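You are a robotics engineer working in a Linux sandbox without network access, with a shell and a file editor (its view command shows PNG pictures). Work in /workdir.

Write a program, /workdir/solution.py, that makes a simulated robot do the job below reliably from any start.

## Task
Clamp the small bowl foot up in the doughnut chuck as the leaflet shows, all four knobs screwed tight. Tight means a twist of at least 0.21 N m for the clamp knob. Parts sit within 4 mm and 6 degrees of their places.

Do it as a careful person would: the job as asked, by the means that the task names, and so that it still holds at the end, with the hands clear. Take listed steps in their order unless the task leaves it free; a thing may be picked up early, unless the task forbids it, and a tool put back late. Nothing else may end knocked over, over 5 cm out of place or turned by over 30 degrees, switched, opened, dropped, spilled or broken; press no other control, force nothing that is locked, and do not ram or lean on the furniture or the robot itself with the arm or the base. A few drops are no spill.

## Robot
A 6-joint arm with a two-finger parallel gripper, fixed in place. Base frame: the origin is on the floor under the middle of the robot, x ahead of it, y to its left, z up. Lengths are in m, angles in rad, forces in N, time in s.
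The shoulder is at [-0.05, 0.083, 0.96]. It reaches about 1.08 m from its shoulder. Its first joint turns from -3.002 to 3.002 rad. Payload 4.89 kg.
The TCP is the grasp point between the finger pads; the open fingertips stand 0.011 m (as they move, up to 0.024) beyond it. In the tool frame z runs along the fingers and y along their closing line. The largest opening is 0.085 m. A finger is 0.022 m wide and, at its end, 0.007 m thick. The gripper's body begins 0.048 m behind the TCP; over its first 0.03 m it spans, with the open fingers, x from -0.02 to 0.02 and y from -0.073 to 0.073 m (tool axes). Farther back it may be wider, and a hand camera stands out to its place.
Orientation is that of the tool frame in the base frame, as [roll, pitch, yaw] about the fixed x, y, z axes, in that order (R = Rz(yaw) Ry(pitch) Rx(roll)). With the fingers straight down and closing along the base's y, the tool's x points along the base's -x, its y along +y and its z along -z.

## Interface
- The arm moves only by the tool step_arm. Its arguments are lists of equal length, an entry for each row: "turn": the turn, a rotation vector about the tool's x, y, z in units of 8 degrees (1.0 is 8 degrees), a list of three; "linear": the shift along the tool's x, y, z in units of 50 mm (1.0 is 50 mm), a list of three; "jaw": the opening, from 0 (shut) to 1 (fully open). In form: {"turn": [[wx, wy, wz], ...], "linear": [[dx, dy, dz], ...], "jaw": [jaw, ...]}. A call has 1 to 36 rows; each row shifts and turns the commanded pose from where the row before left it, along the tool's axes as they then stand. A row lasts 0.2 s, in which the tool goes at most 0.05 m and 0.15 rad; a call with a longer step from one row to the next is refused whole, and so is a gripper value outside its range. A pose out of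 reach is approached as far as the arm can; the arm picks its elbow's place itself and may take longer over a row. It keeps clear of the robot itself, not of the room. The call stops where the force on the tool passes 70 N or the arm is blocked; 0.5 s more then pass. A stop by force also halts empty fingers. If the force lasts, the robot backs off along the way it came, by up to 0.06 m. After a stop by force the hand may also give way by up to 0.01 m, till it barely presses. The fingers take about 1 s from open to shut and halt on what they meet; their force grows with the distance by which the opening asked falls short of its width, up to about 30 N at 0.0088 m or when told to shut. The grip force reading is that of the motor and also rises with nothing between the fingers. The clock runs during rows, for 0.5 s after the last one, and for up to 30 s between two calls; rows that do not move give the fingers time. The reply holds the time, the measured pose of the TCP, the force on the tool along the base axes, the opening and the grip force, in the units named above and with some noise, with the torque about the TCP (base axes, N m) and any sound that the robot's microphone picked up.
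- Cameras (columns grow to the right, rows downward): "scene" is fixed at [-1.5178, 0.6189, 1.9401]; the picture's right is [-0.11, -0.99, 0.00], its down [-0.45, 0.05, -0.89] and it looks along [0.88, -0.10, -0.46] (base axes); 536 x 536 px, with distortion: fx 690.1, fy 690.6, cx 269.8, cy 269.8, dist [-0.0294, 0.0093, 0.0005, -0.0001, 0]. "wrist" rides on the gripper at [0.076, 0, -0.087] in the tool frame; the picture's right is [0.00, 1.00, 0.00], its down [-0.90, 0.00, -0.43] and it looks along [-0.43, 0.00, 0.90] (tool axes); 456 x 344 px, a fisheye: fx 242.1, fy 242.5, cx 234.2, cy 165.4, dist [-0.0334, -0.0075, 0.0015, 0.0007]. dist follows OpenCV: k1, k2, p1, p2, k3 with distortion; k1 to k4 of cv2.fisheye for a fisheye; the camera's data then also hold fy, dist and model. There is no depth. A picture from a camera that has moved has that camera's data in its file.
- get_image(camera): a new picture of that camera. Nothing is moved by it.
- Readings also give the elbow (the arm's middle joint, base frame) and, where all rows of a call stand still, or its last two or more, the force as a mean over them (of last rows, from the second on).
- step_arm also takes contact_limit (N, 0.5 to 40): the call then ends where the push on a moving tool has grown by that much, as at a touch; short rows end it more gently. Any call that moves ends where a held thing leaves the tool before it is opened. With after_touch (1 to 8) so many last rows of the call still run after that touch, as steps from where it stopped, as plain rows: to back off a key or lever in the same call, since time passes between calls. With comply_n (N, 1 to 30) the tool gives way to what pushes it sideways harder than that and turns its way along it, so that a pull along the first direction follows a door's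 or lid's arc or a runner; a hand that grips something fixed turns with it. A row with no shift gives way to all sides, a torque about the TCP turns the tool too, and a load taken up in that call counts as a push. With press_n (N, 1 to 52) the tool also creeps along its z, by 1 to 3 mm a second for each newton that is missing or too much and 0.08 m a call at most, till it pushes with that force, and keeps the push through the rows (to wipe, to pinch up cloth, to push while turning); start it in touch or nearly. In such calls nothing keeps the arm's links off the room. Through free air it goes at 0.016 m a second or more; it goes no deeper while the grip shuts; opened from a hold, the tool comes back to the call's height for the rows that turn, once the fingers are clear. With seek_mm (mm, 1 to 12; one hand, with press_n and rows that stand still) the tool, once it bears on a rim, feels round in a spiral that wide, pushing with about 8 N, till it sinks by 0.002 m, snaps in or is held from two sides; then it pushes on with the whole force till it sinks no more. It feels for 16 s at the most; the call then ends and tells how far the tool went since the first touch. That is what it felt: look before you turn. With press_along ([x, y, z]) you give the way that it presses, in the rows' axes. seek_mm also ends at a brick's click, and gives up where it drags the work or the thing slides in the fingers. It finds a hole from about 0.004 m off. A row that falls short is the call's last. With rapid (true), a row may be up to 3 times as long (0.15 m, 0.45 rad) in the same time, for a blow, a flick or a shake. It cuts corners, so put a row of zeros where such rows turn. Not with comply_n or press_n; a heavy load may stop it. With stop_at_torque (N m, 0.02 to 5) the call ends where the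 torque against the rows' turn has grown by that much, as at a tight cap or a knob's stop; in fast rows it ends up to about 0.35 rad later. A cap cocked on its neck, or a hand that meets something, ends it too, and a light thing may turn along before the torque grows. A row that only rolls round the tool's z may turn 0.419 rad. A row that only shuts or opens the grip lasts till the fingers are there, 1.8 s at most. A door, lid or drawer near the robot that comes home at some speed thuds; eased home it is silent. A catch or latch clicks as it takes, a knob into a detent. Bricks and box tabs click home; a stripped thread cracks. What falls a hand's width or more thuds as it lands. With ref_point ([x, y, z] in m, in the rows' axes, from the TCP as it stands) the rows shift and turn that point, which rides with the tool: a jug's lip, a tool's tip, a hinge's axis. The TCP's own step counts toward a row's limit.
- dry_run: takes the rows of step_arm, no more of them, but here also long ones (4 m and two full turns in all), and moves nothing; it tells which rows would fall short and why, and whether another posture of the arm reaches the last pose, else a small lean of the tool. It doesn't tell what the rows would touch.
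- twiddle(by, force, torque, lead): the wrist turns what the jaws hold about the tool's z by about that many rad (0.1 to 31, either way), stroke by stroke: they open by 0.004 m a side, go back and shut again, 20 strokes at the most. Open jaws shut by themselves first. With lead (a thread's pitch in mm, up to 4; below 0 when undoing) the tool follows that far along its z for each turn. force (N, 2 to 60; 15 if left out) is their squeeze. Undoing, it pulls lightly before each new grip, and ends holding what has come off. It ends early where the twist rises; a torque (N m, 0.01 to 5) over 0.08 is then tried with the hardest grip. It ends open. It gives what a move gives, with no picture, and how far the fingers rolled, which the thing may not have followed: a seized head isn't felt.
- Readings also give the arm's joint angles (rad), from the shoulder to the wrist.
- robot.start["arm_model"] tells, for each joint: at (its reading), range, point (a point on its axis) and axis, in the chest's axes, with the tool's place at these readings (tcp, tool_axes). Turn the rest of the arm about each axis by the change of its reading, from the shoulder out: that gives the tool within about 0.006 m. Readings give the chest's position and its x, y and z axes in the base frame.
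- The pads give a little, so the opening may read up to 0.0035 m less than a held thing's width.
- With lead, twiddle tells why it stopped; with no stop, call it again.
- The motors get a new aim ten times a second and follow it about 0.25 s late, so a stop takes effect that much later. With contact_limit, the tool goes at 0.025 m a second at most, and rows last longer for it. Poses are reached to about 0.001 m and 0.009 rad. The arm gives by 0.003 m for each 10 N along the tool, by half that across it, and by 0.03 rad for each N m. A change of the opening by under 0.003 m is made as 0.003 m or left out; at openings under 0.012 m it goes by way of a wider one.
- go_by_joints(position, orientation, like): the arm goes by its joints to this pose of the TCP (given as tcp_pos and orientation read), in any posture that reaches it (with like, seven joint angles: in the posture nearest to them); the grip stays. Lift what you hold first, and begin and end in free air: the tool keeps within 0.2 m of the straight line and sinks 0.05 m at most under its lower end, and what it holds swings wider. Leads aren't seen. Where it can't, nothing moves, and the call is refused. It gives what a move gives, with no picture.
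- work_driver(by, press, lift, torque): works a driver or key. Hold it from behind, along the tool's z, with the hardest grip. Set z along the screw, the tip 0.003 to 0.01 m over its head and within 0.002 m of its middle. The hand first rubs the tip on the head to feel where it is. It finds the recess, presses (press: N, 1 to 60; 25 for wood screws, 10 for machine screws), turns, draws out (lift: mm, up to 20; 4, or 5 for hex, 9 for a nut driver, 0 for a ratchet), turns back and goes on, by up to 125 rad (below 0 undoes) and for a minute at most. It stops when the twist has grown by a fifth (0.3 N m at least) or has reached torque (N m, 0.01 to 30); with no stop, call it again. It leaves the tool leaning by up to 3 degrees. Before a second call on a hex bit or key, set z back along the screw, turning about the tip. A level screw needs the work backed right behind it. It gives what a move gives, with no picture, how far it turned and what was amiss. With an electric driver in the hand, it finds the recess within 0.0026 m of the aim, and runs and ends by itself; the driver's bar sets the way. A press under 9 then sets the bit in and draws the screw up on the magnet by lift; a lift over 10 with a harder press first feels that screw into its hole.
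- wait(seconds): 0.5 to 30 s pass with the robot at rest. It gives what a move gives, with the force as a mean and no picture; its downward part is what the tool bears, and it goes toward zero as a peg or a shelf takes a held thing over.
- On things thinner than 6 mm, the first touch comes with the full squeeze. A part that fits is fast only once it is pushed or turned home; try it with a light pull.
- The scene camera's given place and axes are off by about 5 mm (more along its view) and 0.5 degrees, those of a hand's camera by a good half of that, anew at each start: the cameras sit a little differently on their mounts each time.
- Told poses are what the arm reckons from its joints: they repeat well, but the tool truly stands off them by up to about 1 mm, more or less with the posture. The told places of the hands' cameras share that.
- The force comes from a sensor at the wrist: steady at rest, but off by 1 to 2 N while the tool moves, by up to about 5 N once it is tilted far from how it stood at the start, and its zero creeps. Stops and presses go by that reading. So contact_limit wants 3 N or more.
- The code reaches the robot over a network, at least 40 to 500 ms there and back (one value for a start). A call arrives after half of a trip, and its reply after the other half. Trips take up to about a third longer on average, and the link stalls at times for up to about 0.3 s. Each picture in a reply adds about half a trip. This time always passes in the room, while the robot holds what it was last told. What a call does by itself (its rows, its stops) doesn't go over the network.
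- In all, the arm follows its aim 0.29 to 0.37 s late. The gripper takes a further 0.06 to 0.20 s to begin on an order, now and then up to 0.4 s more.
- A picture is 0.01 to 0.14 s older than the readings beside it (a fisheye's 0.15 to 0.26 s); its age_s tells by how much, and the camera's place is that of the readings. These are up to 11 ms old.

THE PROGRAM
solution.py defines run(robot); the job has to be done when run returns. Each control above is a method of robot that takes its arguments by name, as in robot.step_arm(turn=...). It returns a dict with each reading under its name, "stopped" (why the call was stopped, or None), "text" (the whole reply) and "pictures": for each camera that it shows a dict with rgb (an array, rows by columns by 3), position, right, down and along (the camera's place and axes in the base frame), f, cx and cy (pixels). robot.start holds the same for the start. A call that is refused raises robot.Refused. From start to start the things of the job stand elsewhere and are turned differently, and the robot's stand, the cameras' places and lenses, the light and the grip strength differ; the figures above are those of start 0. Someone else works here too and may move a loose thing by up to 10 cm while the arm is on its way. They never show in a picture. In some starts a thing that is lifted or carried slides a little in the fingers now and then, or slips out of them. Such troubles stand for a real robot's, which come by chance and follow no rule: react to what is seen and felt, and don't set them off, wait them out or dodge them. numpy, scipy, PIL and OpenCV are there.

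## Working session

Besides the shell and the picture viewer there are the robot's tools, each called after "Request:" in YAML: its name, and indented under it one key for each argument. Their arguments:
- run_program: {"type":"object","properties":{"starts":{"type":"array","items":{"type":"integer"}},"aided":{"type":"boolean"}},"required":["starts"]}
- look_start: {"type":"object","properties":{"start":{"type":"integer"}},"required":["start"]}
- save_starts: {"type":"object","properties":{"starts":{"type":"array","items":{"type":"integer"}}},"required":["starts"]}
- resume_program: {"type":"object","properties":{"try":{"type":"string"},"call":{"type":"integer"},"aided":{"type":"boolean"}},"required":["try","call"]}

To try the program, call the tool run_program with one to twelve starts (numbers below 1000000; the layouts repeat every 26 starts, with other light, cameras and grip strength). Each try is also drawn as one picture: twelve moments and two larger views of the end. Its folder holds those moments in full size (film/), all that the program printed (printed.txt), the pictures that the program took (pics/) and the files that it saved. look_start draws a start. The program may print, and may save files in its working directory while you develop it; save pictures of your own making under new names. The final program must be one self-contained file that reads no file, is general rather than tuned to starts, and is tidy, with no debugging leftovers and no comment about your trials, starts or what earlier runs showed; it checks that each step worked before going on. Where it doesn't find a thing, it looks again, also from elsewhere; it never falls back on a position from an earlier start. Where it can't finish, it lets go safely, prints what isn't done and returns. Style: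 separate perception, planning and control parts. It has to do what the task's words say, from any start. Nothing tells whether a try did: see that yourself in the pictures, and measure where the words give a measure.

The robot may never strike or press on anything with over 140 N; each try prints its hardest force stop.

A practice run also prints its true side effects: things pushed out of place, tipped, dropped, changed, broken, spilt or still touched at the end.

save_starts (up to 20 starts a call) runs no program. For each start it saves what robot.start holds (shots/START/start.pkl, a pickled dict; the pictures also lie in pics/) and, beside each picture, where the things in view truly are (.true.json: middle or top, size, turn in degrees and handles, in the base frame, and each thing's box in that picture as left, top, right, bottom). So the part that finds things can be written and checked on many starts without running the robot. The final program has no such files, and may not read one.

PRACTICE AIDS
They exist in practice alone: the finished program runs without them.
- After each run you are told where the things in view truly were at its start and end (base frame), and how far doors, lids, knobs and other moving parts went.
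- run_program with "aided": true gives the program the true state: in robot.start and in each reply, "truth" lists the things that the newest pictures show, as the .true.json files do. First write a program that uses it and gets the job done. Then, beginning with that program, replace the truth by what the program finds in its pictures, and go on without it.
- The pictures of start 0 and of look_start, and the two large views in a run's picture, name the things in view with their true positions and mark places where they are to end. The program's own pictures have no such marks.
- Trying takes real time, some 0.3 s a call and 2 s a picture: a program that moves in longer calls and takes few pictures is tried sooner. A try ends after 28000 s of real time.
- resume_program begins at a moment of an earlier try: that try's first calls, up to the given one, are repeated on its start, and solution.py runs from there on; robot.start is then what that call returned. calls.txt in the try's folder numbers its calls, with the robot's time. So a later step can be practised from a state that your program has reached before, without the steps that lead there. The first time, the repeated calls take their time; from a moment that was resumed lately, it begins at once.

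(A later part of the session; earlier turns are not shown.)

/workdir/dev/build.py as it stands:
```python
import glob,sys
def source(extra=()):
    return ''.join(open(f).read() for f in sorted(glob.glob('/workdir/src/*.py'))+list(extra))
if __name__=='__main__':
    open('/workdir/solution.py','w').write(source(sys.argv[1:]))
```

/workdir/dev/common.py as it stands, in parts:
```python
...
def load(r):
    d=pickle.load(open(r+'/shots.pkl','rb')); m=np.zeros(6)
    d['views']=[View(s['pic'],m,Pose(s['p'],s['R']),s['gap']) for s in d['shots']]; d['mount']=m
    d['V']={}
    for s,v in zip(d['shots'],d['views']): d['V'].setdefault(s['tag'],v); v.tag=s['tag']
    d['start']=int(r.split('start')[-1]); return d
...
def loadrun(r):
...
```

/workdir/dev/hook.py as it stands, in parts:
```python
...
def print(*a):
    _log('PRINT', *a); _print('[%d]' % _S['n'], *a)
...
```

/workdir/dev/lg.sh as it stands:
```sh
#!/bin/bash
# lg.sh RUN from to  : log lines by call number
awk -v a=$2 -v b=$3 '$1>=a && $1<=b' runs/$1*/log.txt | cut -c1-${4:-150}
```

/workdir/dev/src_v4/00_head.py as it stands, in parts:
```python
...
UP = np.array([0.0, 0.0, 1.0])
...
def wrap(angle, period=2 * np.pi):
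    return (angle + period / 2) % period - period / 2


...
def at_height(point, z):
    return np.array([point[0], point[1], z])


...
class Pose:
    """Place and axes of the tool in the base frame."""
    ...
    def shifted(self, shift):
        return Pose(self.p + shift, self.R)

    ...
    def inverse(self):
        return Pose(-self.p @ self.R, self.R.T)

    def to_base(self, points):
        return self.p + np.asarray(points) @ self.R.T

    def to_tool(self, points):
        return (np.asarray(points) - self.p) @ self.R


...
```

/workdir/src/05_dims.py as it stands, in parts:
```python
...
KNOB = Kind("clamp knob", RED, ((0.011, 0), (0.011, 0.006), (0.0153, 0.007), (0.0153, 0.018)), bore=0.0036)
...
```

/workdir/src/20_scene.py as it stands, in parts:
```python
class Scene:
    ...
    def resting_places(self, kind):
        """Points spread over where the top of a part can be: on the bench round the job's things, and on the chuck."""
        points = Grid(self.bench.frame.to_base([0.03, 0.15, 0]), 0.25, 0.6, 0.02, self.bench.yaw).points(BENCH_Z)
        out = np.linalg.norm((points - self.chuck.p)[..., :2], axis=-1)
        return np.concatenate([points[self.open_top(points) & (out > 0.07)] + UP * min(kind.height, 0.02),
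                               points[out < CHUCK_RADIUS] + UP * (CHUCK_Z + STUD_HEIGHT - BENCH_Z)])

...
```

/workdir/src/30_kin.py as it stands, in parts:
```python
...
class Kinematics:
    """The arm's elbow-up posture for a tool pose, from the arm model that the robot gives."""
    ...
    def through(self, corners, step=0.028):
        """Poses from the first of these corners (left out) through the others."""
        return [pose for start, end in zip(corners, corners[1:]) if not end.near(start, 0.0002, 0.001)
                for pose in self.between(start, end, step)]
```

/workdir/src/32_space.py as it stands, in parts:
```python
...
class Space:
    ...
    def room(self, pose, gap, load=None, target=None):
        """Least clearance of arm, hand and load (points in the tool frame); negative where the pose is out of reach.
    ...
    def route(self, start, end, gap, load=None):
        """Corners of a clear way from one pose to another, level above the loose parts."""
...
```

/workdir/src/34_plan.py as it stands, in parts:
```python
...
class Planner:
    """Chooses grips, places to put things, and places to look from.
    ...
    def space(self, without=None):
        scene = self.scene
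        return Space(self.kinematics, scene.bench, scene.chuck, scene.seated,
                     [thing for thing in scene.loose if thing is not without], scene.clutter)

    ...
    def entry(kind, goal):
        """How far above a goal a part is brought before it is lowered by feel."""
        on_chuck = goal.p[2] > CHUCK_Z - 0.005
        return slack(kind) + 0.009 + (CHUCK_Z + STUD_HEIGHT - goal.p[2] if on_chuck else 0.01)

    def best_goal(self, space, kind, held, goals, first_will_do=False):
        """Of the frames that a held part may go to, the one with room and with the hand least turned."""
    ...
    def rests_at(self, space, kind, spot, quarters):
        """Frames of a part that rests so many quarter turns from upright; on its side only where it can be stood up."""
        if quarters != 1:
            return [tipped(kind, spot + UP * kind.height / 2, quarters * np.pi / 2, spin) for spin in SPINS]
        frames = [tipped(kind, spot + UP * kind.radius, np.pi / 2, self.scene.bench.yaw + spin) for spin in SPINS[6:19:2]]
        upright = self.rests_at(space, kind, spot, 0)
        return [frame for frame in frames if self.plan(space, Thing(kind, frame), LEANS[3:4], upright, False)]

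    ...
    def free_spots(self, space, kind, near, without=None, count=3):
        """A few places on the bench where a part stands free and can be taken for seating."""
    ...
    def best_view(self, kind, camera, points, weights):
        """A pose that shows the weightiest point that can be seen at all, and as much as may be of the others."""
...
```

Request:
run_program:
  starts: [141,118,123,125,156,157]
  aided: true

```text
start 141: the program ran to its end; ended at 1738 s after 422 calls; force stops 0; side effects: none; picture: runs/032_start141/film.png
truly, at the start (base frame, m): centring block middle [0.184, -0.749, 0.76], turned -137.0 degrees; rim pad middle [0.723, -0.255, 0.744], turned 9.0 degrees; small tenoned bowl middle [0.073, -0.576, 0.77], turned 4.0 degrees; cork collar middle [0.62, -0.11, 0.744], turned 155.0 degrees; clamp ring middle [0.44, -0.383, 0.746], turned -125.0 degrees; stop sleeve middle [0.156, -0.648, 0.771], turned 124.0 degrees; stop sleeve middle [0.152, -0.839, 0.771], turned 70.0 degrees; stop sleeve middle [0.111, -0.707, 0.771], turned -73.0 degrees; stop sleeve middle [-0.017, -0.652, 0.771], turned -46.0 degrees; clamp knob middle [0.195, -0.514, 0.749], turned 42.0 degrees; clamp knob middle [0.26, -0.344, 0.749], turned -100.0 degrees; clamp knob middle [0.649, -0.427, 0.749], turned -125.0 degrees; clamp knob middle [0.433, -0.172, 0.749], turned -103.0 degrees; doughnut chuck leaflet middle [0.484, -0.623, 0.887], turned -135.0 degrees
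truly, at the end (base frame, m): rim pad middle [0.305, -0.514, 0.8], turned 8.0 degrees; small tenoned bowl middle [0.306, -0.515, 0.834], turned 7.0 degrees; cork collar middle [0.305, -0.515, 0.854], turned 155.0 degrees; clamp ring middle [0.306, -0.515, 0.864], turned -135.0 degrees; stop sleeve middle [0.306, -0.436, 0.827], turned 95.0 degrees; stop sleeve middle [0.385, -0.515, 0.827], turned -43.0 degrees; clamp knob middle [0.305, -0.594, 0.88], turned -123.0 degrees; clamp knob middle [0.226, -0.515, 0.88], turned -153.0 degrees; clamp knob middle [0.384, -0.515, 0.88], turned 162.0 degrees; clamp knob middle [0.305, -0.436, 0.88], turned 167.0 degrees; doughnut chuck leaflet middle [0.485, -0.624, 0.887], turned -135.0 degrees
[98] Trying again: the fingers shut to 0 mm instead of 23 mm.
[167] Trying again: no clear way for the arm.
[167] Trying again: no clear way for the arm.
[209] Trying again: injected slip of clamp knob.
[254] Trying again: injected slip of clamp knob.
[289] Trying again: injected slip of clamp knob.
[422] Done: the bowl is clamped and all four knobs are tight.
calls 422 pics 92 cpu 139

start 118: the program ran to its end; ended at 695 s after 263 calls; force stops 0; side effects: none; picture: runs/032_start118/film.png
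truly, at the start (base frame, m): centring block middle [0.685, 0.333, 0.76], turned 70.0 degrees; rim pad middle [0.337, 0.803, 0.744], turned 34.0 degrees; small tenoned bowl middle [0.632, 0.184, 0.77], turned -45.0 degrees; cork collar middle [0.223, 0.675, 0.744], turned 96.0 degrees; clamp ring middle [0.379, 0.548, 0.746], turned -41.0 degrees; stop sleeve middle [0.871, 0.235, 0.771], turned 173.0 degrees; stop sleeve middle [0.787, 0.303, 0.771], turned -10.0 degrees; stop sleeve middle [0.528, 0.256, 0.771], turned 34.0 degrees; stop sleeve middle [0.773, 0.23, 0.771], turned -31.0 degrees; clamp knob middle [0.337, 0.375, 0.749], turned -111.0 degrees; clamp knob middle [0.45, 0.299, 0.749], turned -40.0 degrees; clamp knob middle [0.203, 0.515, 0.749], turned -107.0 degrees; clamp knob middle [0.164, 0.79, 0.749], turned 105.0 degrees; doughnut chuck leaflet middle [0.668, 0.586, 0.887], turned -45.0 degrees
truly, at the end (base frame, m): rim pad middle [0.549, 0.411, 0.8], turned 34.0 degrees; small tenoned bowl middle [0.55, 0.412, 0.834], turned -45.0 degrees; cork collar middle [0.551, 0.412, 0.854], turned 97.0 degrees; clamp ring middle [0.551, 0.411, 0.869], turned -45.0 degrees; stop sleeve middle [0.55, 0.333, 0.827], turned 20.0 degrees; stop sleeve middle [0.55, 0.491, 0.827], turned 49.0 degrees; stop sleeve middle [0.471, 0.411, 0.835], turned -32.0 degrees; clamp knob middle [0.337, 0.375, 0.749], turned -111.0 degrees; clamp knob middle [0.45, 0.299, 0.749], turned -40.0 degrees; clamp knob middle [0.203, 0.515, 0.749], turned -107.0 degrees; clamp knob middle [0.164, 0.79, 0.749], turned 105.0 degrees; doughnut chuck leaflet middle [0.668, 0.586, 0.887], turned -45.0 degrees
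[93] Trying again: the part left the fingers.
[103] Trying again: the hand has no room to take the cork collar.
[190] Trying again: the clamp ring does not sit on its seat.
[195] Trying again: no place to look from.
[199] Trying again: no place to look from.
[203] Trying again: no place to look from.
[223] Trying again: the clamp ring does not sit on its seat.
[228] Trying again: no place to look from.
[232] Trying again: no place to look from.
[253] Trying again: the clamp ring does not sit on its seat.
[258] Trying again: no place to look from.
[262] Stopped: no place to look from. Not done: clamp ring, clamp knob.
calls 263 pics 74 cpu 82

start 123: the program ran to its end; ended at 1171 s after 393 calls; force stops 0; side effects: chuck knob on the floor; picture: runs/032_start123/film.png
truly, at the start (base frame, m): centring block middle [0.792, 0.198, 0.76], turned -156.0 degrees; rim pad middle [0.392, 0.878, 0.744], turned 108.0 degrees; small tenoned bowl middle [0.662, 0.277, 0.77], turned 130.0 degrees; cork collar middle [0.321, 0.693, 0.744], turned -65.0 degrees; clamp ring middle [0.553, 0.578, 0.746], turned -57.0 degrees; stop sleeve middle [0.875, 0.289, 0.771], turned 16.0 degrees; stop sleeve middle [0.95, 0.357, 0.771], turned 76.0 degrees; stop sleeve middle [0.788, 0.074, 0.771], turned 0.0 degrees; stop sleeve middle [0.805, 0.438, 0.771], turned 112.0 degrees; clamp knob middle [0.514, 0.392, 0.749], turned 173.0 degrees; clamp knob middle [0.412, 0.505, 0.749], turned -54.0 degrees; clamp knob middle [0.569, 0.364, 0.749], turned -158.0 degrees; clamp knob middle [0.407, 0.636, 0.749], turned 127.0 degrees
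truly, at the end (base frame, m): rim pad middle [0.656, 0.446, 0.8], turned 124.0 degrees; small tenoned bowl middle [0.657, 0.448, 0.834], turned 157.0 degrees; clamp ring middle [0.656, 0.447, 0.865], turned -45.0 degrees; stop sleeve middle [0.655, 0.368, 0.827], turned 31.0 degrees; stop sleeve middle [0.577, 0.447, 0.827], turned 74.0 degrees; stop sleeve middle [0.657, 0.526, 0.827], turned 142.0 degrees; clamp knob middle [0.848, 0.595, 0.016], turned 28.0 degrees; clamp knob middle [0.383, 0.572, 0.756], turned 135.0 degrees; clamp knob middle [0.471, 0.56, 0.749], turned -38.0 degrees; shaft guide middle [0.161, 0.822, 0.744], turned -45.0 degrees; doughnut chuck leaflet middle [0.764, 0.625, 0.887], turned -45.0 degrees; mill barrel middle [0.25, 0.938, 0.775], turned -45.0 degrees; brass spacer middle [0.168, 0.899, 0.744], turned -45.0 degrees; mill spring middle [0.098, 0.843, 0.748], turned -45.0 degrees
[112] Trying again: the part left the fingers.
[215] Trying again: the part left the fingers.
[267] Trying again: injected slip of clamp knob.
[288] Trying again: injected slip of clamp knob.
[310] Trying again: injected slip of clamp knob.
[332] Trying again: injected slip of clamp knob.
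[393] Trying again: no clear way for the arm.
[393] Trying again: no clear way for the arm.
[393] Trying again: no clear way for the arm.
[393] Trying again: no clear way for the arm.
[393] Trying again: no clear way for the arm.
[393] Stopped: no clear way for the arm. Not done: clamp knob.
calls 393 pics 111 cpu 155

start 125: the program ran to its end; ended at 1755 s after 440 calls; force stops 0; side effects: none; picture: runs/032_start125/film.png
truly, at the start (base frame, m): centring block middle [0.719, 0.256, 0.76], turned 54.0 degrees; rim pad middle [0.365, 0.782, 0.744], turned -99.0 degrees; small tenoned bowl middle [0.923, 0.234, 0.77], turned -143.0 degrees; cork collar middle [0.261, 0.644, 0.744], turned 63.0 degrees; clamp ring middle [0.575, 0.576, 0.746], turned -45.0 degrees; stop sleeve middle [0.879, 0.099, 0.771], turned 7.0 degrees; stop sleeve middle [0.83, 0.119, 0.771], turned 75.0 degrees; stop sleeve middle [0.814, 0.164, 0.771], turned -7.0 degrees; stop sleeve middle [0.801, 0.326, 0.771], turned -162.0 degrees; clamp knob middle [0.59, 0.328, 0.749], turned 52.0 degrees; clamp knob middle [0.382, 0.517, 0.749], turned -6.0 degrees; clamp knob middle [0.527, 0.338, 0.749], turned -49.0 degrees; clamp knob middle [0.489, 0.449, 0.749], turned -95.0 degrees; shaft guide middle [0.197, 0.786, 0.744], turned -45.0 degrees; mill spring middle [0.133, 0.808, 0.748], turned -45.0 degrees
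truly, at the end (base frame, m): rim pad middle [0.692, 0.411, 0.8], turned -98.0 degrees; small tenoned bowl middle [0.692, 0.413, 0.834], turned -98.0 degrees; cork collar middle [0.692, 0.413, 0.854], turned 63.0 degrees; clamp ring middle [0.692, 0.411, 0.864], turned -45.0 degrees; stop sleeve middle [0.691, 0.333, 0.827], turned 82.0 degrees; stop sleeve middle [0.613, 0.412, 0.827], turned 75.0 degrees; stop sleeve middle [0.692, 0.491, 0.827], turned -22.0 degrees; clamp knob middle [0.692, 0.333, 0.88], turned -34.0 degrees; clamp knob middle [0.613, 0.412, 0.88], turned -85.0 degrees; clamp knob middle [0.692, 0.491, 0.88], turned -70.0 degrees; clamp knob middle [0.771, 0.412, 0.88], turned -96.0 degrees; doughnut chuck leaflet middle [0.799, 0.59, 0.887], turned -45.0 degrees
[233] Trying again: injected slip of clamp knob.
[254] Trying again: injected slip of clamp knob.
[335] Trying again: injected slip of clamp knob.
[366] Trying again: injected slip of clamp knob.
[440] Done: the bowl is clamped and all four knobs are tight.
calls 440 pics 94 cpu 85

start 156: the program ran to its end; ended at 1595 s after 342 calls; force stops 0; side effects: none; picture: runs/032_start156/film.png
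truly, at the start (base frame, m): centring block middle [0.856, 0.337, 0.76], turned -49.0 degrees; rim pad middle [0.454, 0.782, 0.744], turned 20.0 degrees; small tenoned bowl middle [0.728, 0.265, 0.77], turned -58.0 degrees; cork collar middle [0.357, 0.61, 0.744], turned -126.0 degrees; clamp ring middle [0.569, 0.571, 0.746], turned 41.0 degrees; stop sleeve middle [0.919, 0.242, 0.771], turned -139.0 degrees; stop sleeve middle [0.757, 0.149, 0.771], turned -5.0 degrees; stop sleeve middle [1.031, 0.311, 0.771], turned -166.0 degrees; stop sleeve middle [0.839, 0.163, 0.771], turned -42.0 degrees; clamp knob middle [0.603, 0.301, 0.749], turned -152.0 degrees; clamp knob middle [0.578, 0.387, 0.749], turned 165.0 degrees; clamp knob middle [0.461, 0.482, 0.749], turned 101.0 degrees; clamp knob middle [0.397, 0.513, 0.749], turned -158.0 degrees
truly, at the end (base frame, m): rim pad middle [0.691, 0.41, 0.8], turned 20.0 degrees; small tenoned bowl middle [0.693, 0.411, 0.834], turned -73.0 degrees; cork collar middle [0.692, 0.411, 0.854], turned -126.0 degrees; clamp ring middle [0.691, 0.412, 0.864], turned 45.0 degrees; stop sleeve middle [0.613, 0.412, 0.827], turned -139.0 degrees; stop sleeve middle [0.692, 0.333, 0.827], turned -5.0 degrees; stop sleeve middle [0.692, 0.491, 0.827], turned -12.0 degrees; clamp knob middle [0.692, 0.491, 0.88], turned -178.0 degrees; clamp knob middle [0.613, 0.412, 0.88], turned 144.0 degrees; clamp knob middle [0.692, 0.333, 0.88], turned 23.0 degrees; clamp knob middle [0.771, 0.412, 0.88], turned 132.0 degrees; doughnut chuck leaflet middle [0.799, 0.59, 0.887], turned -45.0 degrees
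[33] Trying again: the fingers shut to 0 mm instead of 32 mm.
[258] Trying again: injected slip of clamp knob.
[342] Done: the bowl is clamped and all four knobs are tight.
calls 342 pics 72 cpu 47

start 157: the program ran to its end; ended at 1933 s after 440 calls; force stops 0; side effects: none; picture: runs/032_start157/film.png
truly, at the start (base frame, m): centring block middle [0.818, 0.347, 0.76], turned -128.0 degrees; rim pad middle [0.422, 0.898, 0.744], turned -160.0 degrees; small tenoned bowl middle [0.7, 0.285, 0.77], turned -45.0 degrees; cork collar middle [0.314, 0.729, 0.744], turned -176.0 degrees; clamp ring middle [0.522, 0.631, 0.746], turned -45.0 degrees; stop sleeve middle [0.889, 0.303, 0.771], turned -138.0 degrees; stop sleeve middle [0.709, 0.157, 0.771], turned 24.0 degrees; stop sleeve middle [0.851, 0.234, 0.771], turned -8.0 degrees; stop sleeve middle [0.886, 0.19, 0.771], turned -111.0 degrees; clamp knob middle [0.472, 0.427, 0.749], turned 152.0 degrees; clamp knob middle [0.573, 0.333, 0.749], turned -151.0 degrees; clamp knob middle [0.338, 0.542, 0.749], turned 37.0 degrees; clamp knob middle [0.248, 0.846, 0.749], turned 13.0 degrees
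truly, at the end (base frame, m): rim pad middle [0.657, 0.446, 0.8], turned -160.0 degrees; small tenoned bowl middle [0.657, 0.447, 0.834], turned -45.0 degrees; cork collar middle [0.657, 0.448, 0.854], turned -175.0 degrees; clamp ring middle [0.656, 0.447, 0.864], turned -45.0 degrees; stop sleeve middle [0.577, 0.447, 0.827], turned -109.0 degrees; stop sleeve middle [0.656, 0.367, 0.827], turned 39.0 degrees; stop sleeve middle [0.656, 0.525, 0.827], turned -23.0 degrees; clamp knob middle [0.656, 0.526, 0.88], turned 74.0 degrees; clamp knob middle [0.656, 0.368, 0.88], turned 168.0 degrees; clamp knob middle [0.735, 0.447, 0.88], turned 10.0 degrees; clamp knob middle [0.577, 0.447, 0.88], turned -29.0 degrees; doughnut chuck leaflet middle [0.764, 0.625, 0.887], turned -45.0 degrees
[177] Trying again: the hand touched something on its way.
[207] Trying again: injected slip of clamp knob.
[342] Trying again: injected slip of clamp knob.
[440] Done: the bowl is clamped and all four knobs are tight.
calls 440 pics 92 cpu 72
```

```bash
cd /workdir && grep -nE "TAKE|LOWER|HELD|PRINT|SEATED" runs/032_start118/log.txt | cut -c1-170 | sed -n 14,60p; echo; dev/lg.sh 032_start141 160 170 | cut -c1-200; echo; grep -E "PRINT|INJ|TRACES h|TAKE" runs/032_start123/log.txt | cut -c1-170 | tail -32
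```

```text
103: 80  188.5 SEATED bowl off [-0.6 -0.6  0.5] hits 76 share 0.84 tilt 0.0 yaw 0.0 fit-true [ 0.  -1.1  0.5] tilt 0 yaw -45.0
104: 80  188.5 TAKE cork collar [-0.042  0.419  0.004] tilt 0 lean 0 yaw -0 seats True cost -0.0052
115: 89  207.9 HELD cork collar moved [-0.8  0.2  0.3] hits 60 share 0.82 tilt 0.1 yaw 0.0 fit-true [ 0.3  0.4 -0.2] tilt 0 yaw 96.0
118: 91  213.6 HELD cork collar moved [-0.   0.2 -0. ] hits 53 share 0.72 tilt 0.1 yaw 0.0 fit-true [ 1.  -0.2 -0.4] tilt 0 yaw 96.0
121: 93  218.0 PRINT Trying again: the part left the fingers.
134:103  248.0 PRINT Trying again: the hand has no room to take the cork collar.
146:112  287.5 TAKE stop sleeve [-0.126 -0.093  0.031] tilt 0 lean 0 yaw -0 seats True cost -0.0055
157:121  311.8 HELD stop sleeve moved [-0.   0.2 -1.4] hits 17 share 0.53 tilt 0.0 yaw 0.0 fit-true [-0.2 -0.1  1.2] tilt 0 yaw 35.0
160:123  316.3 HELD stop sleeve moved [-0.  -0.  -1.1] hits 16 share 0.50 tilt 0.1 yaw 14.7 fit-true [0.5 0.1 0.6] tilt 0 yaw 49.0
165:127  327.9 LOWER True -0.3 mm
168:129  336.7 TAKE stop sleeve [ 0.088 -0.245  0.031] tilt 0 lean 0 yaw -0 seats True cost -0.0055
178:137  354.6 HELD stop sleeve moved [-0.   0.3 -0.4] hits 14 share 0.48 tilt 0.0 yaw -0.0 fit-true [0.5 0.3 0.5] tilt 0 yaw -10.0
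181:139  359.1 HELD stop sleeve moved [-0.   0.3 -0.1] hits 15 share 0.48 tilt 0.1 yaw 29.9 fit-true [-0.2  0.4  0.6] tilt 0 yaw 20.0
184:141  368.0 LOWER True 0.3 mm
187:143  376.8 TAKE stop sleeve [ 0.027 -0.287  0.031] tilt 0 lean 12 yaw -15 seats True cost -0.0013
197:151  394.0 HELD stop sleeve moved [-0.1  0.1 -0.6] hits 18 share 0.55 tilt 0.0 yaw -0.0 fit-true [ 1.1 -0.5  0.2] tilt 0 yaw -31.0
200:153  399.4 HELD stop sleeve moved [0.  0.2 0.1] hits 17 share 0.50 tilt 0.0 yaw -0.0 fit-true [ 0.3 -0.   0.4] tilt 0 yaw -31.0
203:155  408.1 LOWER True 8.9 mm
206:157  416.5 TAKE stop sleeve [ 0.099 -0.353  0.031] tilt 0 lean 24 yaw -60 seats True cost 0.0056
216:165  433.8 HELD stop sleeve moved [-0.2  0.1 -0.4] hits 24 share 0.65 tilt 0.0 yaw -0.0 fit-true [-0.   0.1 -0. ] tilt 0 yaw 173.0
220:168  444.4 HELD stop sleeve moved [0.1 0.7 0.2] hits 25 share 0.68 tilt 0.3 yaw 164.8 fit-true [ 1.  -0.8  0.5] tilt 0 yaw -22.0
224:171  454.9 LOWER True 0.4 mm
227:173  463.7 TAKE clamp ring [-0.024  0.217  0.006] tilt 0 lean 0 yaw 3 seats True cost -0.0066
238:182  485.5 HELD clamp ring moved [ 0.1  0.1 -0. ] hits 96 share 0.66 tilt 0.2 yaw 3.9 fit-true [0.1 0.3 0.2] tilt 0 yaw -41.0
241:184  489.6 HELD clamp ring moved [ 0.1 -0.   0.2] hits 104 share 0.70 tilt 0.3 yaw 0.1 fit-true [ 0.7  0.1 -0.4] tilt 0 yaw -45.0
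245:187  495.3 LOWER True 5.0 mm
249:190  499.3 SEATED clamp ring off [-0.8 -0.3  4.4] hits 130 share 0.71 tilt 2.4 yaw 0.0 fit-true [-0.1  0.3 -0.6] tilt 3 yaw -45.0
250:190  499.3 PRINT Trying again: the clamp ring does not sit on its seat.
258:195  513.6 PRINT Trying again: no place to look from.
265:199  529.8 PRINT Trying again: no place to look from.
272:203  545.9 PRINT Trying again: no place to look from.
277:205  552.9 TAKE clamp ring [-0.001 -0.     0.129] tilt 3 lean 0 yaw -1 seats True cost -0.0005
288:214  572.5 HELD clamp ring moved [-0.5  0.  -0.3] hits 102 share 0.71 tilt 2.8 yaw 179.8 fit-true [ 0.6 -0.3  0.7] tilt 3 yaw -45.0
291:216  574.5 HELD clamp ring moved [-0.1  0.   0.1] hits 103 share 0.70 tilt 0.2 yaw 179.7 fit-true [1.2 0.4 0.4] tilt 0 yaw -45.0
296:220  581.5 LOWER True 4.9 mm
300:223  585.6 SEATED clamp ring off [-0.4 -0.3  4.4] hits 123 share 0.66 tilt 2.5 yaw -180.0 fit-true [ 0.2  0.2 -0.6] tilt 3 yaw -45.0
301:223  585.6 PRINT Trying again: the clamp ring does not sit on its seat.
309:228  599.8 PRINT Trying again: no place to look from.
316:232  615.7 PRINT Trying again: no place to look from.
321:234  622.7 TAKE clamp ring [-0.001  0.     0.129] tilt 3 lean 0 yaw -1 seats True cost -0.0007
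332:243  642.4 HELD clamp ring moved [-0.5  0.   0.3] hits 99 share 0.67 tilt 2.8 yaw 179.5 fit-true [ 1.3  0.2 -0.1] tilt 3 yaw -46.0
335:245  644.3 HELD clamp ring moved [-0.1  0.2  0.2] hits 104 share 0.71 tilt 0.2 yaw 179.9 fit-true [0.3 0.8 0.3] tilt 0 yaw -45.0
341:250  652.7 LOWER True 4.8 mm
345:253  656.7 SEATED clamp ring off [ 0.6 -0.1  4.5] hits 128 share 0.70 tilt 2.5 yaw -180.0 fit-true [ 0.2  0.5 -0.5] tilt 3 yaw -45.0
346:253  656.7 PRINT Trying again: the clamp ring does not sit on its seat.
354:258  671.0 PRINT Trying again: no place to look from.
361:262  687.0 PRINT Stopped: no place to look from. Not done: clamp ring, clamp knob.

160  402.8 LOOK 38 check_load
160  402.8 HELD stop sleeve moved [-0.1  0.2 -0.4] hits 19 share 0.59 tilt 0.1 yaw 0.0 fit-true [ 1.5 -1.   0.3] tilt 0 yaw 70.0
161  409.1    step 25  [ 0.219  -0.5107  0.974 ] gap 0.0188 F [-0.1 -0.1 -0.6]    
162  409.1 LOOK 39 check_load
162  409.1 HELD stop sleeve moved [0.  0.2 0.1] hits 15 share 0.47 tilt 0.1 yaw 60.0 fit-true [ 1.  -0.   0.8] tilt 0 yaw 130.0
163  410.6    step 3  [ 0.219  -0.5107  0.974 ] gap 0.0188 F [-0.3 -0.2 -0.7]    
164  411.9    step 3  [ 0.2191 -0.5096  0.9738] gap 0.0188 F [-0.3 -0.2 -0.6]    
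165  419.3    step 33 {'contact_limit': 4} [ 0.2198 -0.5102  0.8476] gap 0.0188 F [-0.5  0.2  0.7] in row 33: the force on the tool changed by as much
165  419.3 LOWER True 0.5 mm
166  420.9    step 3  [ 0.2198 -0.5102  0.8475] gap 0.0307 F [-0.5  0.1  0. ]    
167  428.0    step 32 {'contact_limit': 10} [ 0.2197 -0.5097  0.975 ] gap 0.0307 F [-0.2  0.1 -1.1]    
167  428.0 TAKE stop sleeve [-0.131 -0.325  0.031] tilt 0 lean 0 yaw -90 seats True cost 0.0064
167  428.0 PRINT Trying again: no clear way for the arm.
167  428.0 TAKE stop sleeve [-0.131 -0.325  0.031] tilt 0 lean 0 yaw -90 seats True cost 0.0144
167  428.0 PRINT Trying again: no clear way for the arm.
167  428.0 TAKE stop sleeve [-0.131 -0.325  0.031] tilt 0 lean 35 yaw 30 seats True cost 0.0153
168  462.6    step 20  [ 0.0401 -0.6676  0.8442] gap 0.0307 F [ 1.1  0.  -0.4]    
169  462.6 LOOK 40 take
169  462.6 ADJ [0.1 0.2 0. ] fit-true [ 1. -0.  0.] tilt 0 yaw -46.0
170  464.3    step 3  [ 0.0401 -0.6677  0.8443] gap 0.0307 F [ 0.9 -0.1 -0.4]    

123  368.7 TAKE bowl [-0.1   -0.127  0.03 ] tilt 0 lean 0 yaw 0 seats True cost -0.0018
142  419.6 TAKE cork collar [-0.062  0.412  0.004] tilt 0 lean 0 yaw -0 seats True cost -0.0052
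162  465.9 TAKE stop sleeve [ 0.099 -0.112  0.031] tilt 0 lean 0 yaw -0 seats True cost -0.0056
178  510.4 TAKE stop sleeve [ 0.042 -0.267  0.031] tilt 0 lean 0 yaw -15 seats True cost -0.0050
192  555.4 TAKE stop sleeve [ 0.143 -0.272  0.031] tilt 0 lean 12 yaw -15 seats True cost -0.0013
206  599.6 TAKE stop sleeve [-0.172 -0.356  0.031] tilt 0 lean 12 yaw -90 seats True cost 0.0013
215  621.7 PRINT Trying again: the part left the fingers.
219  636.2 TAKE stop sleeve [-0.119 -0.118  0.031] tilt 0 lean 0 yaw -0 seats True cost -0.0056
236  687.9 TAKE clamp ring [0.021 0.166 0.006] tilt 0 lean 0 yaw 3 seats True cost -0.0066
256  730.0 TAKE clamp knob [-0.131  0.214  0.009] tilt 0 lean 0 yaw -0 seats True cost -0.0061
267  754.4 INJECTED clamp knob [-0.078  0.023  0.185]
267  754.4 PRINT Trying again: injected slip of clamp knob.
277  786.6 TRACES hits 239 share 0.74 tilt 180.0 yaw -3.8 fit-true [ 0.4 -0.1  0. ] tilt 180 yaw 154.0 [-0.127  0.234  0.009] fill 0.78
277  786.6 TAKE clamp knob [-0.042  0.311  0.009] tilt 0 lean 0 yaw -0 seats True cost -0.0061
288  818.2 INJECTED clamp knob [-0.037  0.292  0.184]
288  818.2 PRINT Trying again: injected slip of clamp knob.
299  854.0 TRACES hits 251 share 0.77 tilt 180.0 yaw 9.1 fit-true [1.1 0.4 0. ] tilt 180 yaw -38.0 [-0.05   0.211  0.009] fill 0.76
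299  854.0 TAKE clamp knob [ 0.    -0.165  0.009] tilt 0 lean 0 yaw 30 seats True cost -0.0051
310  885.2 INJECTED clamp knob [0.042 0.001 0.185]
310  885.2 PRINT Trying again: injected slip of clamp knob.
321  917.6 TRACES hits 232 share 0.73 tilt 180.0 yaw 2.7 fit-true [1.3 0.1 0. ] tilt 180 yaw -59.0 [ 0.115 -0.274  0.009] fill 0.82
321  917.6 TAKE clamp knob [-0.139  0.062  0.009] tilt 0 lean 0 yaw 15 seats True cost -0.0020
332  950.7 INJECTED clamp knob [-0.056  0.055  0.172]
332  950.7 PRINT Trying again: injected slip of clamp knob.
380 1120.4 TRACES hits 32 share 0.41 tilt 90.0 yaw 22.4 fit-true [-466.9  550.8    6.3] tilt 180 yaw 154.0 [-0.065  0.954  0.015] fill 0.31
380 1120.4 TAKE clamp knob [-0.127  0.234  0.009] tilt 180 lean 35 yaw -4 seats False cost 0.0106
393 1170.9 PRINT Trying again: no clear way for the arm.
393 1170.9 PRINT Trying again: no clear way for the arm.
393 1170.9 PRINT Trying again: no clear way for the arm.
393 1170.9 PRINT Trying again: no clear way for the arm.
393 1170.9 PRINT Trying again: no clear way for the arm.
393 1170.9 PRINT Stopped: no clear way for the arm. Not done: clamp knob.
```

View /workdir/runs/032_start118/film.png

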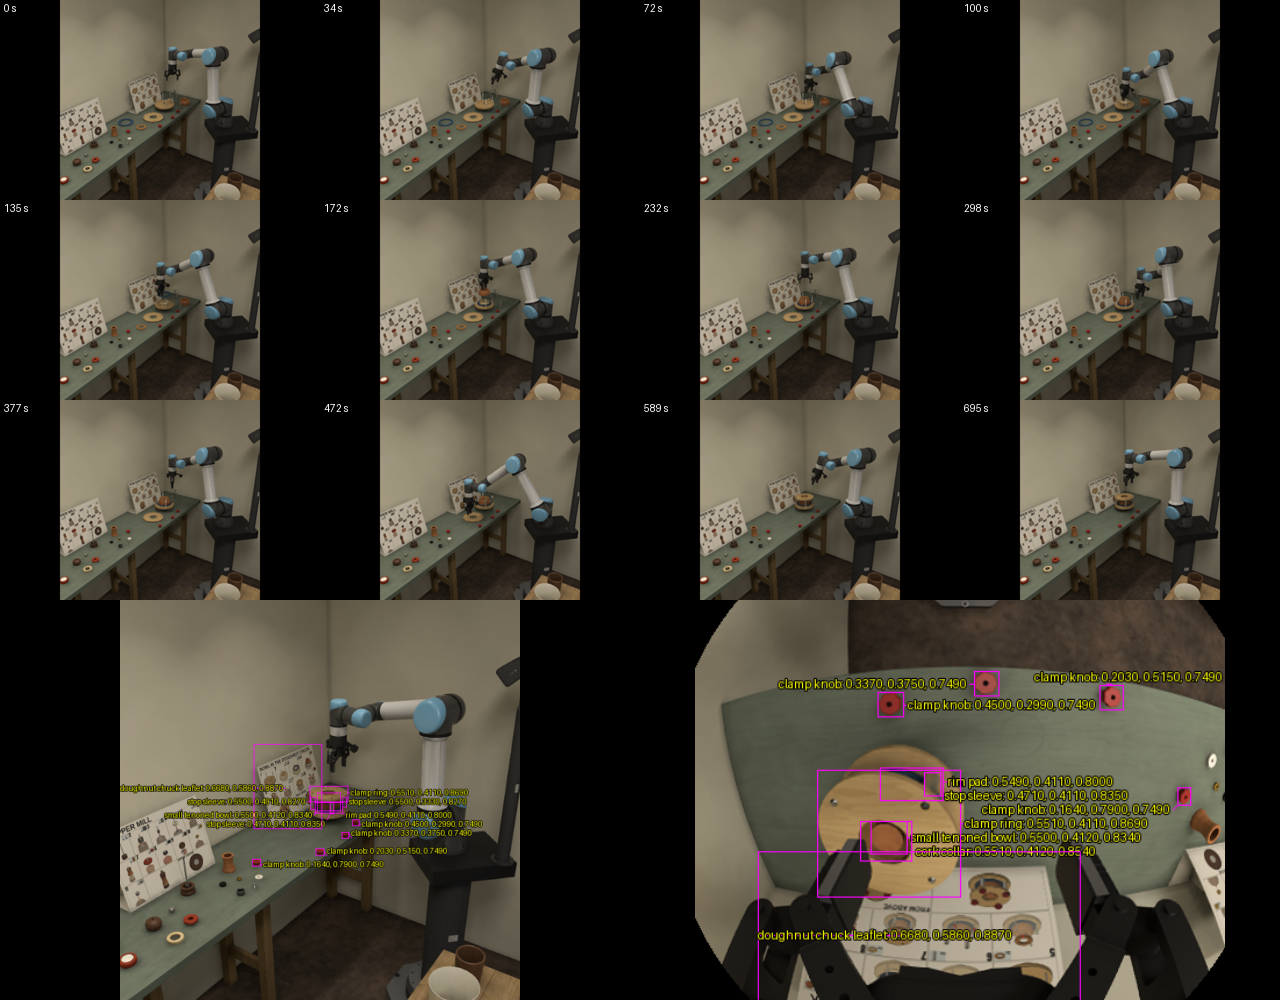

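```bash
cd /workdir && dev/lg.sh 032_start118 153 157 | cut -c1-220; dev/lg.sh 032_start118 190 205 | grep -v "  step" | cut -c1-200; dev/lg.sh 032_start123 381 394 | cut -c1-200; sed -n 150,160p runs/032_start118/calls.txt | cut -c1-200; python3 - <<'EOF'
import pickle
d=pickle.load(open('/workdir/runs/032_start118/shots.pkl','rb'))
print(d['scene']['chuck'])
for s in d['shots']:
    if s['n'] in (153,165,168,184):
        print(s['n'],[(t['name'],t['centre'],t.get('size')) for t in s['truth'] if 'pad' in t['name'] or 'sleeve' in t['name'] or 'block' in t['name']])
EOF
```

```text
153  399.4 LOOK 42 check_load
153  399.4 HELD stop sleeve moved [0.  0.2 0.1] hits 17 share 0.50 tilt 0.0 yaw -0.0 fit-true [ 0.3 -0.   0.4] tilt 0 yaw -31.0
154  400.9    step 3  [0.4641 0.4077 0.9755] gap 0.0189 F [-0.1 -0.1 -0.6]    
155  408.1    step 34 {'contact_limit': 4} [0.4654 0.4071 0.857 ] gap 0.0189 F [-0.3 -0.1  1.2] in row 33: the force on the tool changed by as much as
155  408.1 LOWER True 8.9 mm
156  409.8    step 3  [0.4654 0.4071 0.857 ] gap 0.0308 F [-0.2 -0.3  1.2]    
157  416.5    step 30 {'contact_limit': 10} [0.4643 0.4066 0.9755] gap 0.0308 F [-0.4  0.  -0.5]    
157  416.5 TAKE stop sleeve [ 0.099 -0.353  0.031] tilt 0 lean 24 yaw -60 seats True cost 0.0056
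190  499.3 LOOK 49 confirm
190  499.3 SEATED clamp ring off [-0.8 -0.3  4.4] hits 130 share 0.71 tilt 2.4 yaw 0.0 fit-true [-0.1  0.3 -0.6] tilt 3 yaw -45.0
190  499.3 PRINT Trying again: the clamp ring does not sit on its seat.
193  504.6 LOOK 50 search
193  504.6 LEAD clamp ring [-0.013  0.001  0.099] 1
193  504.6 TRACES None None None
195  513.6 LOOK 51 search
195  513.6 PRINT Trying again: no place to look from.
197  520.6 LOOK 52 search
197  520.6 LEAD clamp ring [-0.013  0.001  0.099] 1
197  520.6 TRACES None None None
199  529.8 LOOK 53 search
199  529.8 PRINT Trying again: no place to look from.
201  536.8 LOOK 54 search
201  536.8 LEAD clamp ring [-0.013  0.002  0.099] 1
201  536.8 TRACES None None None
203  545.9 LOOK 55 search
203  545.9 PRINT Trying again: no place to look from.
205  552.9 LOOK 56 search
205  552.9 LEAD clamp ring [-0.012  0.001  0.099] 1
205  552.9 TRACES hits 125 share 0.57 tilt 2.9 yaw 164.2 fit-true [ 0.1 -0.5  0. ] tilt 3 yaw -45.0 [-0.001 -0.     0.129] fill 0.29
205  552.9 TAKE clamp ring [-0.001 -0.     0.129] tilt 3 lean 0 yaw -1 seats True cost -0.0005
381 1141.4    step 25  [0.3652 0.4892 0.8247] gap 0.0853 F [ 0.1 -1.5 -1.5]    
382 1143.7    step 3  [0.3652 0.4892 0.8248] gap 0.0441 F [ 0.2 -1.5 -1.5]    
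383 1143.7 LOOK 109 take
383 1143.7 ADJ [0. 0. 0.] fit-true [ 0.4 -0.1  0. ] tilt 180 yaw 154.0
384 1145.8    step 3  [0.3652 0.4892 0.8247] gap 0.0441 F [ 0.  -1.6 -1.2]    
385 1150.3    step 18 {'contact_limit': 6} [0.395  0.5167 0.7674] gap 0.0437 F [ 0.2 -1.7 -0.8]    
386 1152.1    step 3  [0.395  0.5166 0.7673] gap 0.0319 F [ 0.5 -1.8 -0.9]    
387 1154.2    step 6 {'contact_limit': 15} [0.3953 0.5165 0.7872] gap 0.0319 F [ 0.5 -1.7 -2.2]    
388 1156.1    step 5  [0.3953 0.5164 0.8373] gap 0.0319 F [-0.2 -1.8 -2.1]    
389 1156.1 LOOK 110 check_load
389 1156.1 HELD clamp knob moved [-0.6 -0.5 -0.9] hits 17 share 0.81 tilt 180.0 yaw 41.2 fit-true [ 0.9 -0.6  1.1] tilt 180 yaw 154.0
390 1163.9    step 29  [0.3941 0.5863 0.7959] gap 0.0319 F [-1.7  0.4  1. ]    
391 1166.7    step 19 {'contact_limit': 4.0} [0.394  0.5867 0.7647] gap 0.0319 F [-2.   0.8  3. ] in row 10: the force on the tool changed by as much 
392 1168.4    step 3  [0.394  0.5867 0.7647] gap 0.0437 F [-1.7  0.5  1.7]    
393 1170.9    step 8 {'contact_limit': 10} [0.3944 0.5867 0.7969] gap 0.0437 F [-2.   0.2  1. ]    
393 1170.9 PRINT Trying again: no clear way for the arm.
393 1170.9 PRINT Trying again: no clear way for the arm.
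393 1170.9 PRINT Trying again: no clear way for the arm.
393 1170.9 PRINT Trying again: no clear way for the arm.
393 1170.9 PRINT Trying again: no clear way for the arm.
393 1170.9 PRINT Stopped: no clear way for the arm. Not done: clamp knob.
150 394.0 s step_arm
151 394.0 s get_image
152 399.4 s step_arm
153 399.4 s get_image
154 400.9 s step_arm
155 408.1 s step_arm
156 409.8 s step_arm
157 416.5 s step_arm
158 422.1 s step_arm
159 422.1 s get_image
160 423.8 s step_arm
(array([0.55063119, 0.41152813, 0.79606297]), array([[ 9.99999799e-01, -6.34260967e-04,  0.00000000e+00],
       [ 6.34260967e-04,  9.99999799e-01,  0.00000000e+00],
       [ 0.00000000e+00,  0.00000000e+00,  1.00000000e+00]]))
153 [('centring block', [0.55, 0.411, 0.816], [0.096, 0.096, 0.04]), ('rim pad', [0.549, 0.411, 0.8], [0.136, 0.136, 0.008]), ('stop sleeve', [0.871, 0.235, 0.771], [0.019, 0.019, 0.062]), ('stop sleeve', [0.55, 0.333, 0.827], [0.019, 0.019, 0.062]), ('stop sleeve', [0.55, 0.491, 0.827], [0.019, 0.019, 0.062]), ('stop sleeve', [0.471, 0.412, 0.954], [0.019, 0.019, 0.062])]
165 [('centring block', [0.55, 0.411, 0.816], [0.096, 0.096, 0.04]), ('rim pad', [0.549, 0.411, 0.8], [0.136, 0.136, 0.008]), ('stop sleeve', [0.871, 0.234, 0.841], [0.019, 0.019, 0.062]), ('stop sleeve', [0.55, 0.333, 0.827], [0.019, 0.019, 0.062]), ('stop sleeve', [0.55, 0.491, 0.827], [0.019, 0.019, 0.062]), ('stop sleeve', [0.471, 0.411, 0.835], [0.019, 0.019, 0.062])]
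168 [('centring block', [0.55, 0.411, 0.816], [0.096, 0.096, 0.04]), ('rim pad', [0.549, 0.411, 0.8], [0.136, 0.136, 0.008]), ('stop sleeve', [0.628, 0.411, 0.953], [0.019, 0.019, 0.062]), ('stop sleeve', [0.55, 0.333, 0.827], [0.019, 0.019, 0.062]), ('stop sleeve', [0.55, 0.491, 0.827], [0.019, 0.019, 0.062]), ('stop sleeve', [0.471, 0.411, 0.835], [0.019, 0.019, 0.062])]
184 [('centring block', [0.55, 0.411, 0.816], [0.096, 0.096, 0.04]), ('rim pad', [0.549, 0.411, 0.8], [0.136, 0.136, 0.008]), ('stop sleeve', [0.629, 0.412, 0.827], [0.019, 0.019, 0.062]), ('stop sleeve', [0.55, 0.333, 0.827], [0.019, 0.019, 0.062]), ('stop sleeve', [0.55, 0.491, 0.827], [0.019, 0.019, 0.062]), ('stop sleeve', [0.471, 0.411, 0.835], [0.019, 0.019, 0.062])]
```

```bash
cd /workdir && export OMP_NUM_THREADS=1 OPENBLAS_NUM_THREADS=1 && cat > /tmp/t.py <<'EOF'
exec(open('/workdir/dev/common.py').read())
d=loadrun('032_start123'); S=d['sc'](110); K=Kinematics(d['model']); P=Planner(K,S); v=d['view'](110); sp=P.space()
held=v.load.frame
B=S.bench
print([(t.kind.name,np.round(B.frame.to_tool(t.middle),3)) for t in S.loose])
for spot in P.free_spots(sp,KNOB,B.frame.to_base([-.127,.234,.009])):
    g=P.best_goal(sp,KNOB,held,P.rests_at(sp,KNOB,spot,1)); 
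    if g is None: continue
    e=(g@held.inverse()).shifted(UP*P.entry(KNOB,g)); print(e.p,np.degrees(wrap(e.yaw-B.yaw)),e.R[:,2]@B.frame.R)
    print([round(sp.room(e.shifted(UP*z),.0437),4) for z in np.arange(0,.3,.03)])
    pts=S.resting_places(KNOB); un=0.1+np.exp(-np.sum((pts-g.p)[:,:2]**2,1)/.15**2)
    w=P.best_view(KNOB,v,pts,un); print(B.frame.to_tool(w.p),np.degrees(wrap(w.yaw-B.yaw)),w.R[:,2]@B.frame.R)
    try: print([q.p for q in sp.route(e,w,.0437)])
    except Trouble as t:
        print(t); up=e.shifted(UP*.12); print([round(sp.room(q,.0437),3) for q in K.through([e,up,Pose(at_height(w.p,up.p[2]),w.R),w],.02)])
EOF
python3 /tmp/t.py
```

```text
[('clamp knob', array([-0.05 ,  0.211,  0.009])), ('clamp knob', array([ 0.115, -0.274,  0.009])), ('clamp knob', array([-0.065,  0.954,  0.015]))]
[0.3938 0.5861 0.7966] -0.07484760039778648 [-0.8202 -0.0012 -0.572 ]
[np.float64(0.0349), np.float64(0.0538), np.float64(0.0649), -0.01, -0.01, -0.01, -0.01, -0.01, -0.01, -0.01]
[-0.0864  0.2851  0.2084] 126.05071492878112 [ 0.1456 -0.2    -0.9689]
no clear way for the arm
[np.float64(0.043), np.float64(0.054), np.float64(0.065), -0.01, -0.01, -0.01, -0.01, -0.01, -0.01, -0.01, -0.01, -0.01, -0.01, np.float64(0.121), np.float64(0.129), np.float64(0.139), np.float64(0.138), np.float64(0.138), np.float64(0.138), np.float64(0.138), np.float64(0.138), np.float64(0.138), np.float64(0.139), np.float64(0.14), np.float64(0.142), np.float64(0.143), np.float64(0.145), np.float64(0.146), np.float64(0.147), np.float64(0.148), np.float64(0.148), np.float64(0.149), np.float64(0.149), np.float64(0.148), np.float64(0.148), np.float64(0.147), np.float64(0.147), np.float64(0.147), np.float64(0.147), np.float64(0.162), np.float64(0.177)]
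[0.4719 0.4957 0.7966] 59.92515239960215 [-0.4091 -0.7109 -0.572 ]
[np.float64(0.0373), np.float64(0.0579), np.float64(0.0574), np.float64(0.0594), np.float64(0.0695), np.float64(0.0853), np.float64(0.1069), np.float64(0.1318), np.float64(0.1569), np.float64(0.1833)]
[-0.1064  0.1549  0.2084] -126.05071492878112 [ 0.1456  0.2    -0.9689]
[array([0.4719, 0.4957, 0.7966]), array([0.4719, 0.4957, 0.9484]), array([0.4719, 0.4957, 0.9484]), array([0.4722, 0.4805, 0.9484]), array([0.4722, 0.4805, 0.9484]), array([0.4722, 0.4805, 0.9484])]
[0.409  0.631  0.7966] -30.074847600397803 [-0.7109  0.4091 -0.572 ]
[np.float64(0.0259), np.float64(0.0371), np.float64(0.0483), -0.01, -0.01, -0.01, -0.01, -0.01, -0.01, -0.01]
[-0.1121  0.31    0.1981] 0.0 [ 0.05   -0.     -0.9988]
[array([0.409 , 0.631 , 0.7966]), array([0.409 , 0.631 , 0.8391]), array([0.3938, 0.6158, 0.9381]), array([0.3582, 0.5857, 0.9381]), array([0.3582, 0.5857, 0.9381]), array([0.3582, 0.5857, 0.9381])]
```

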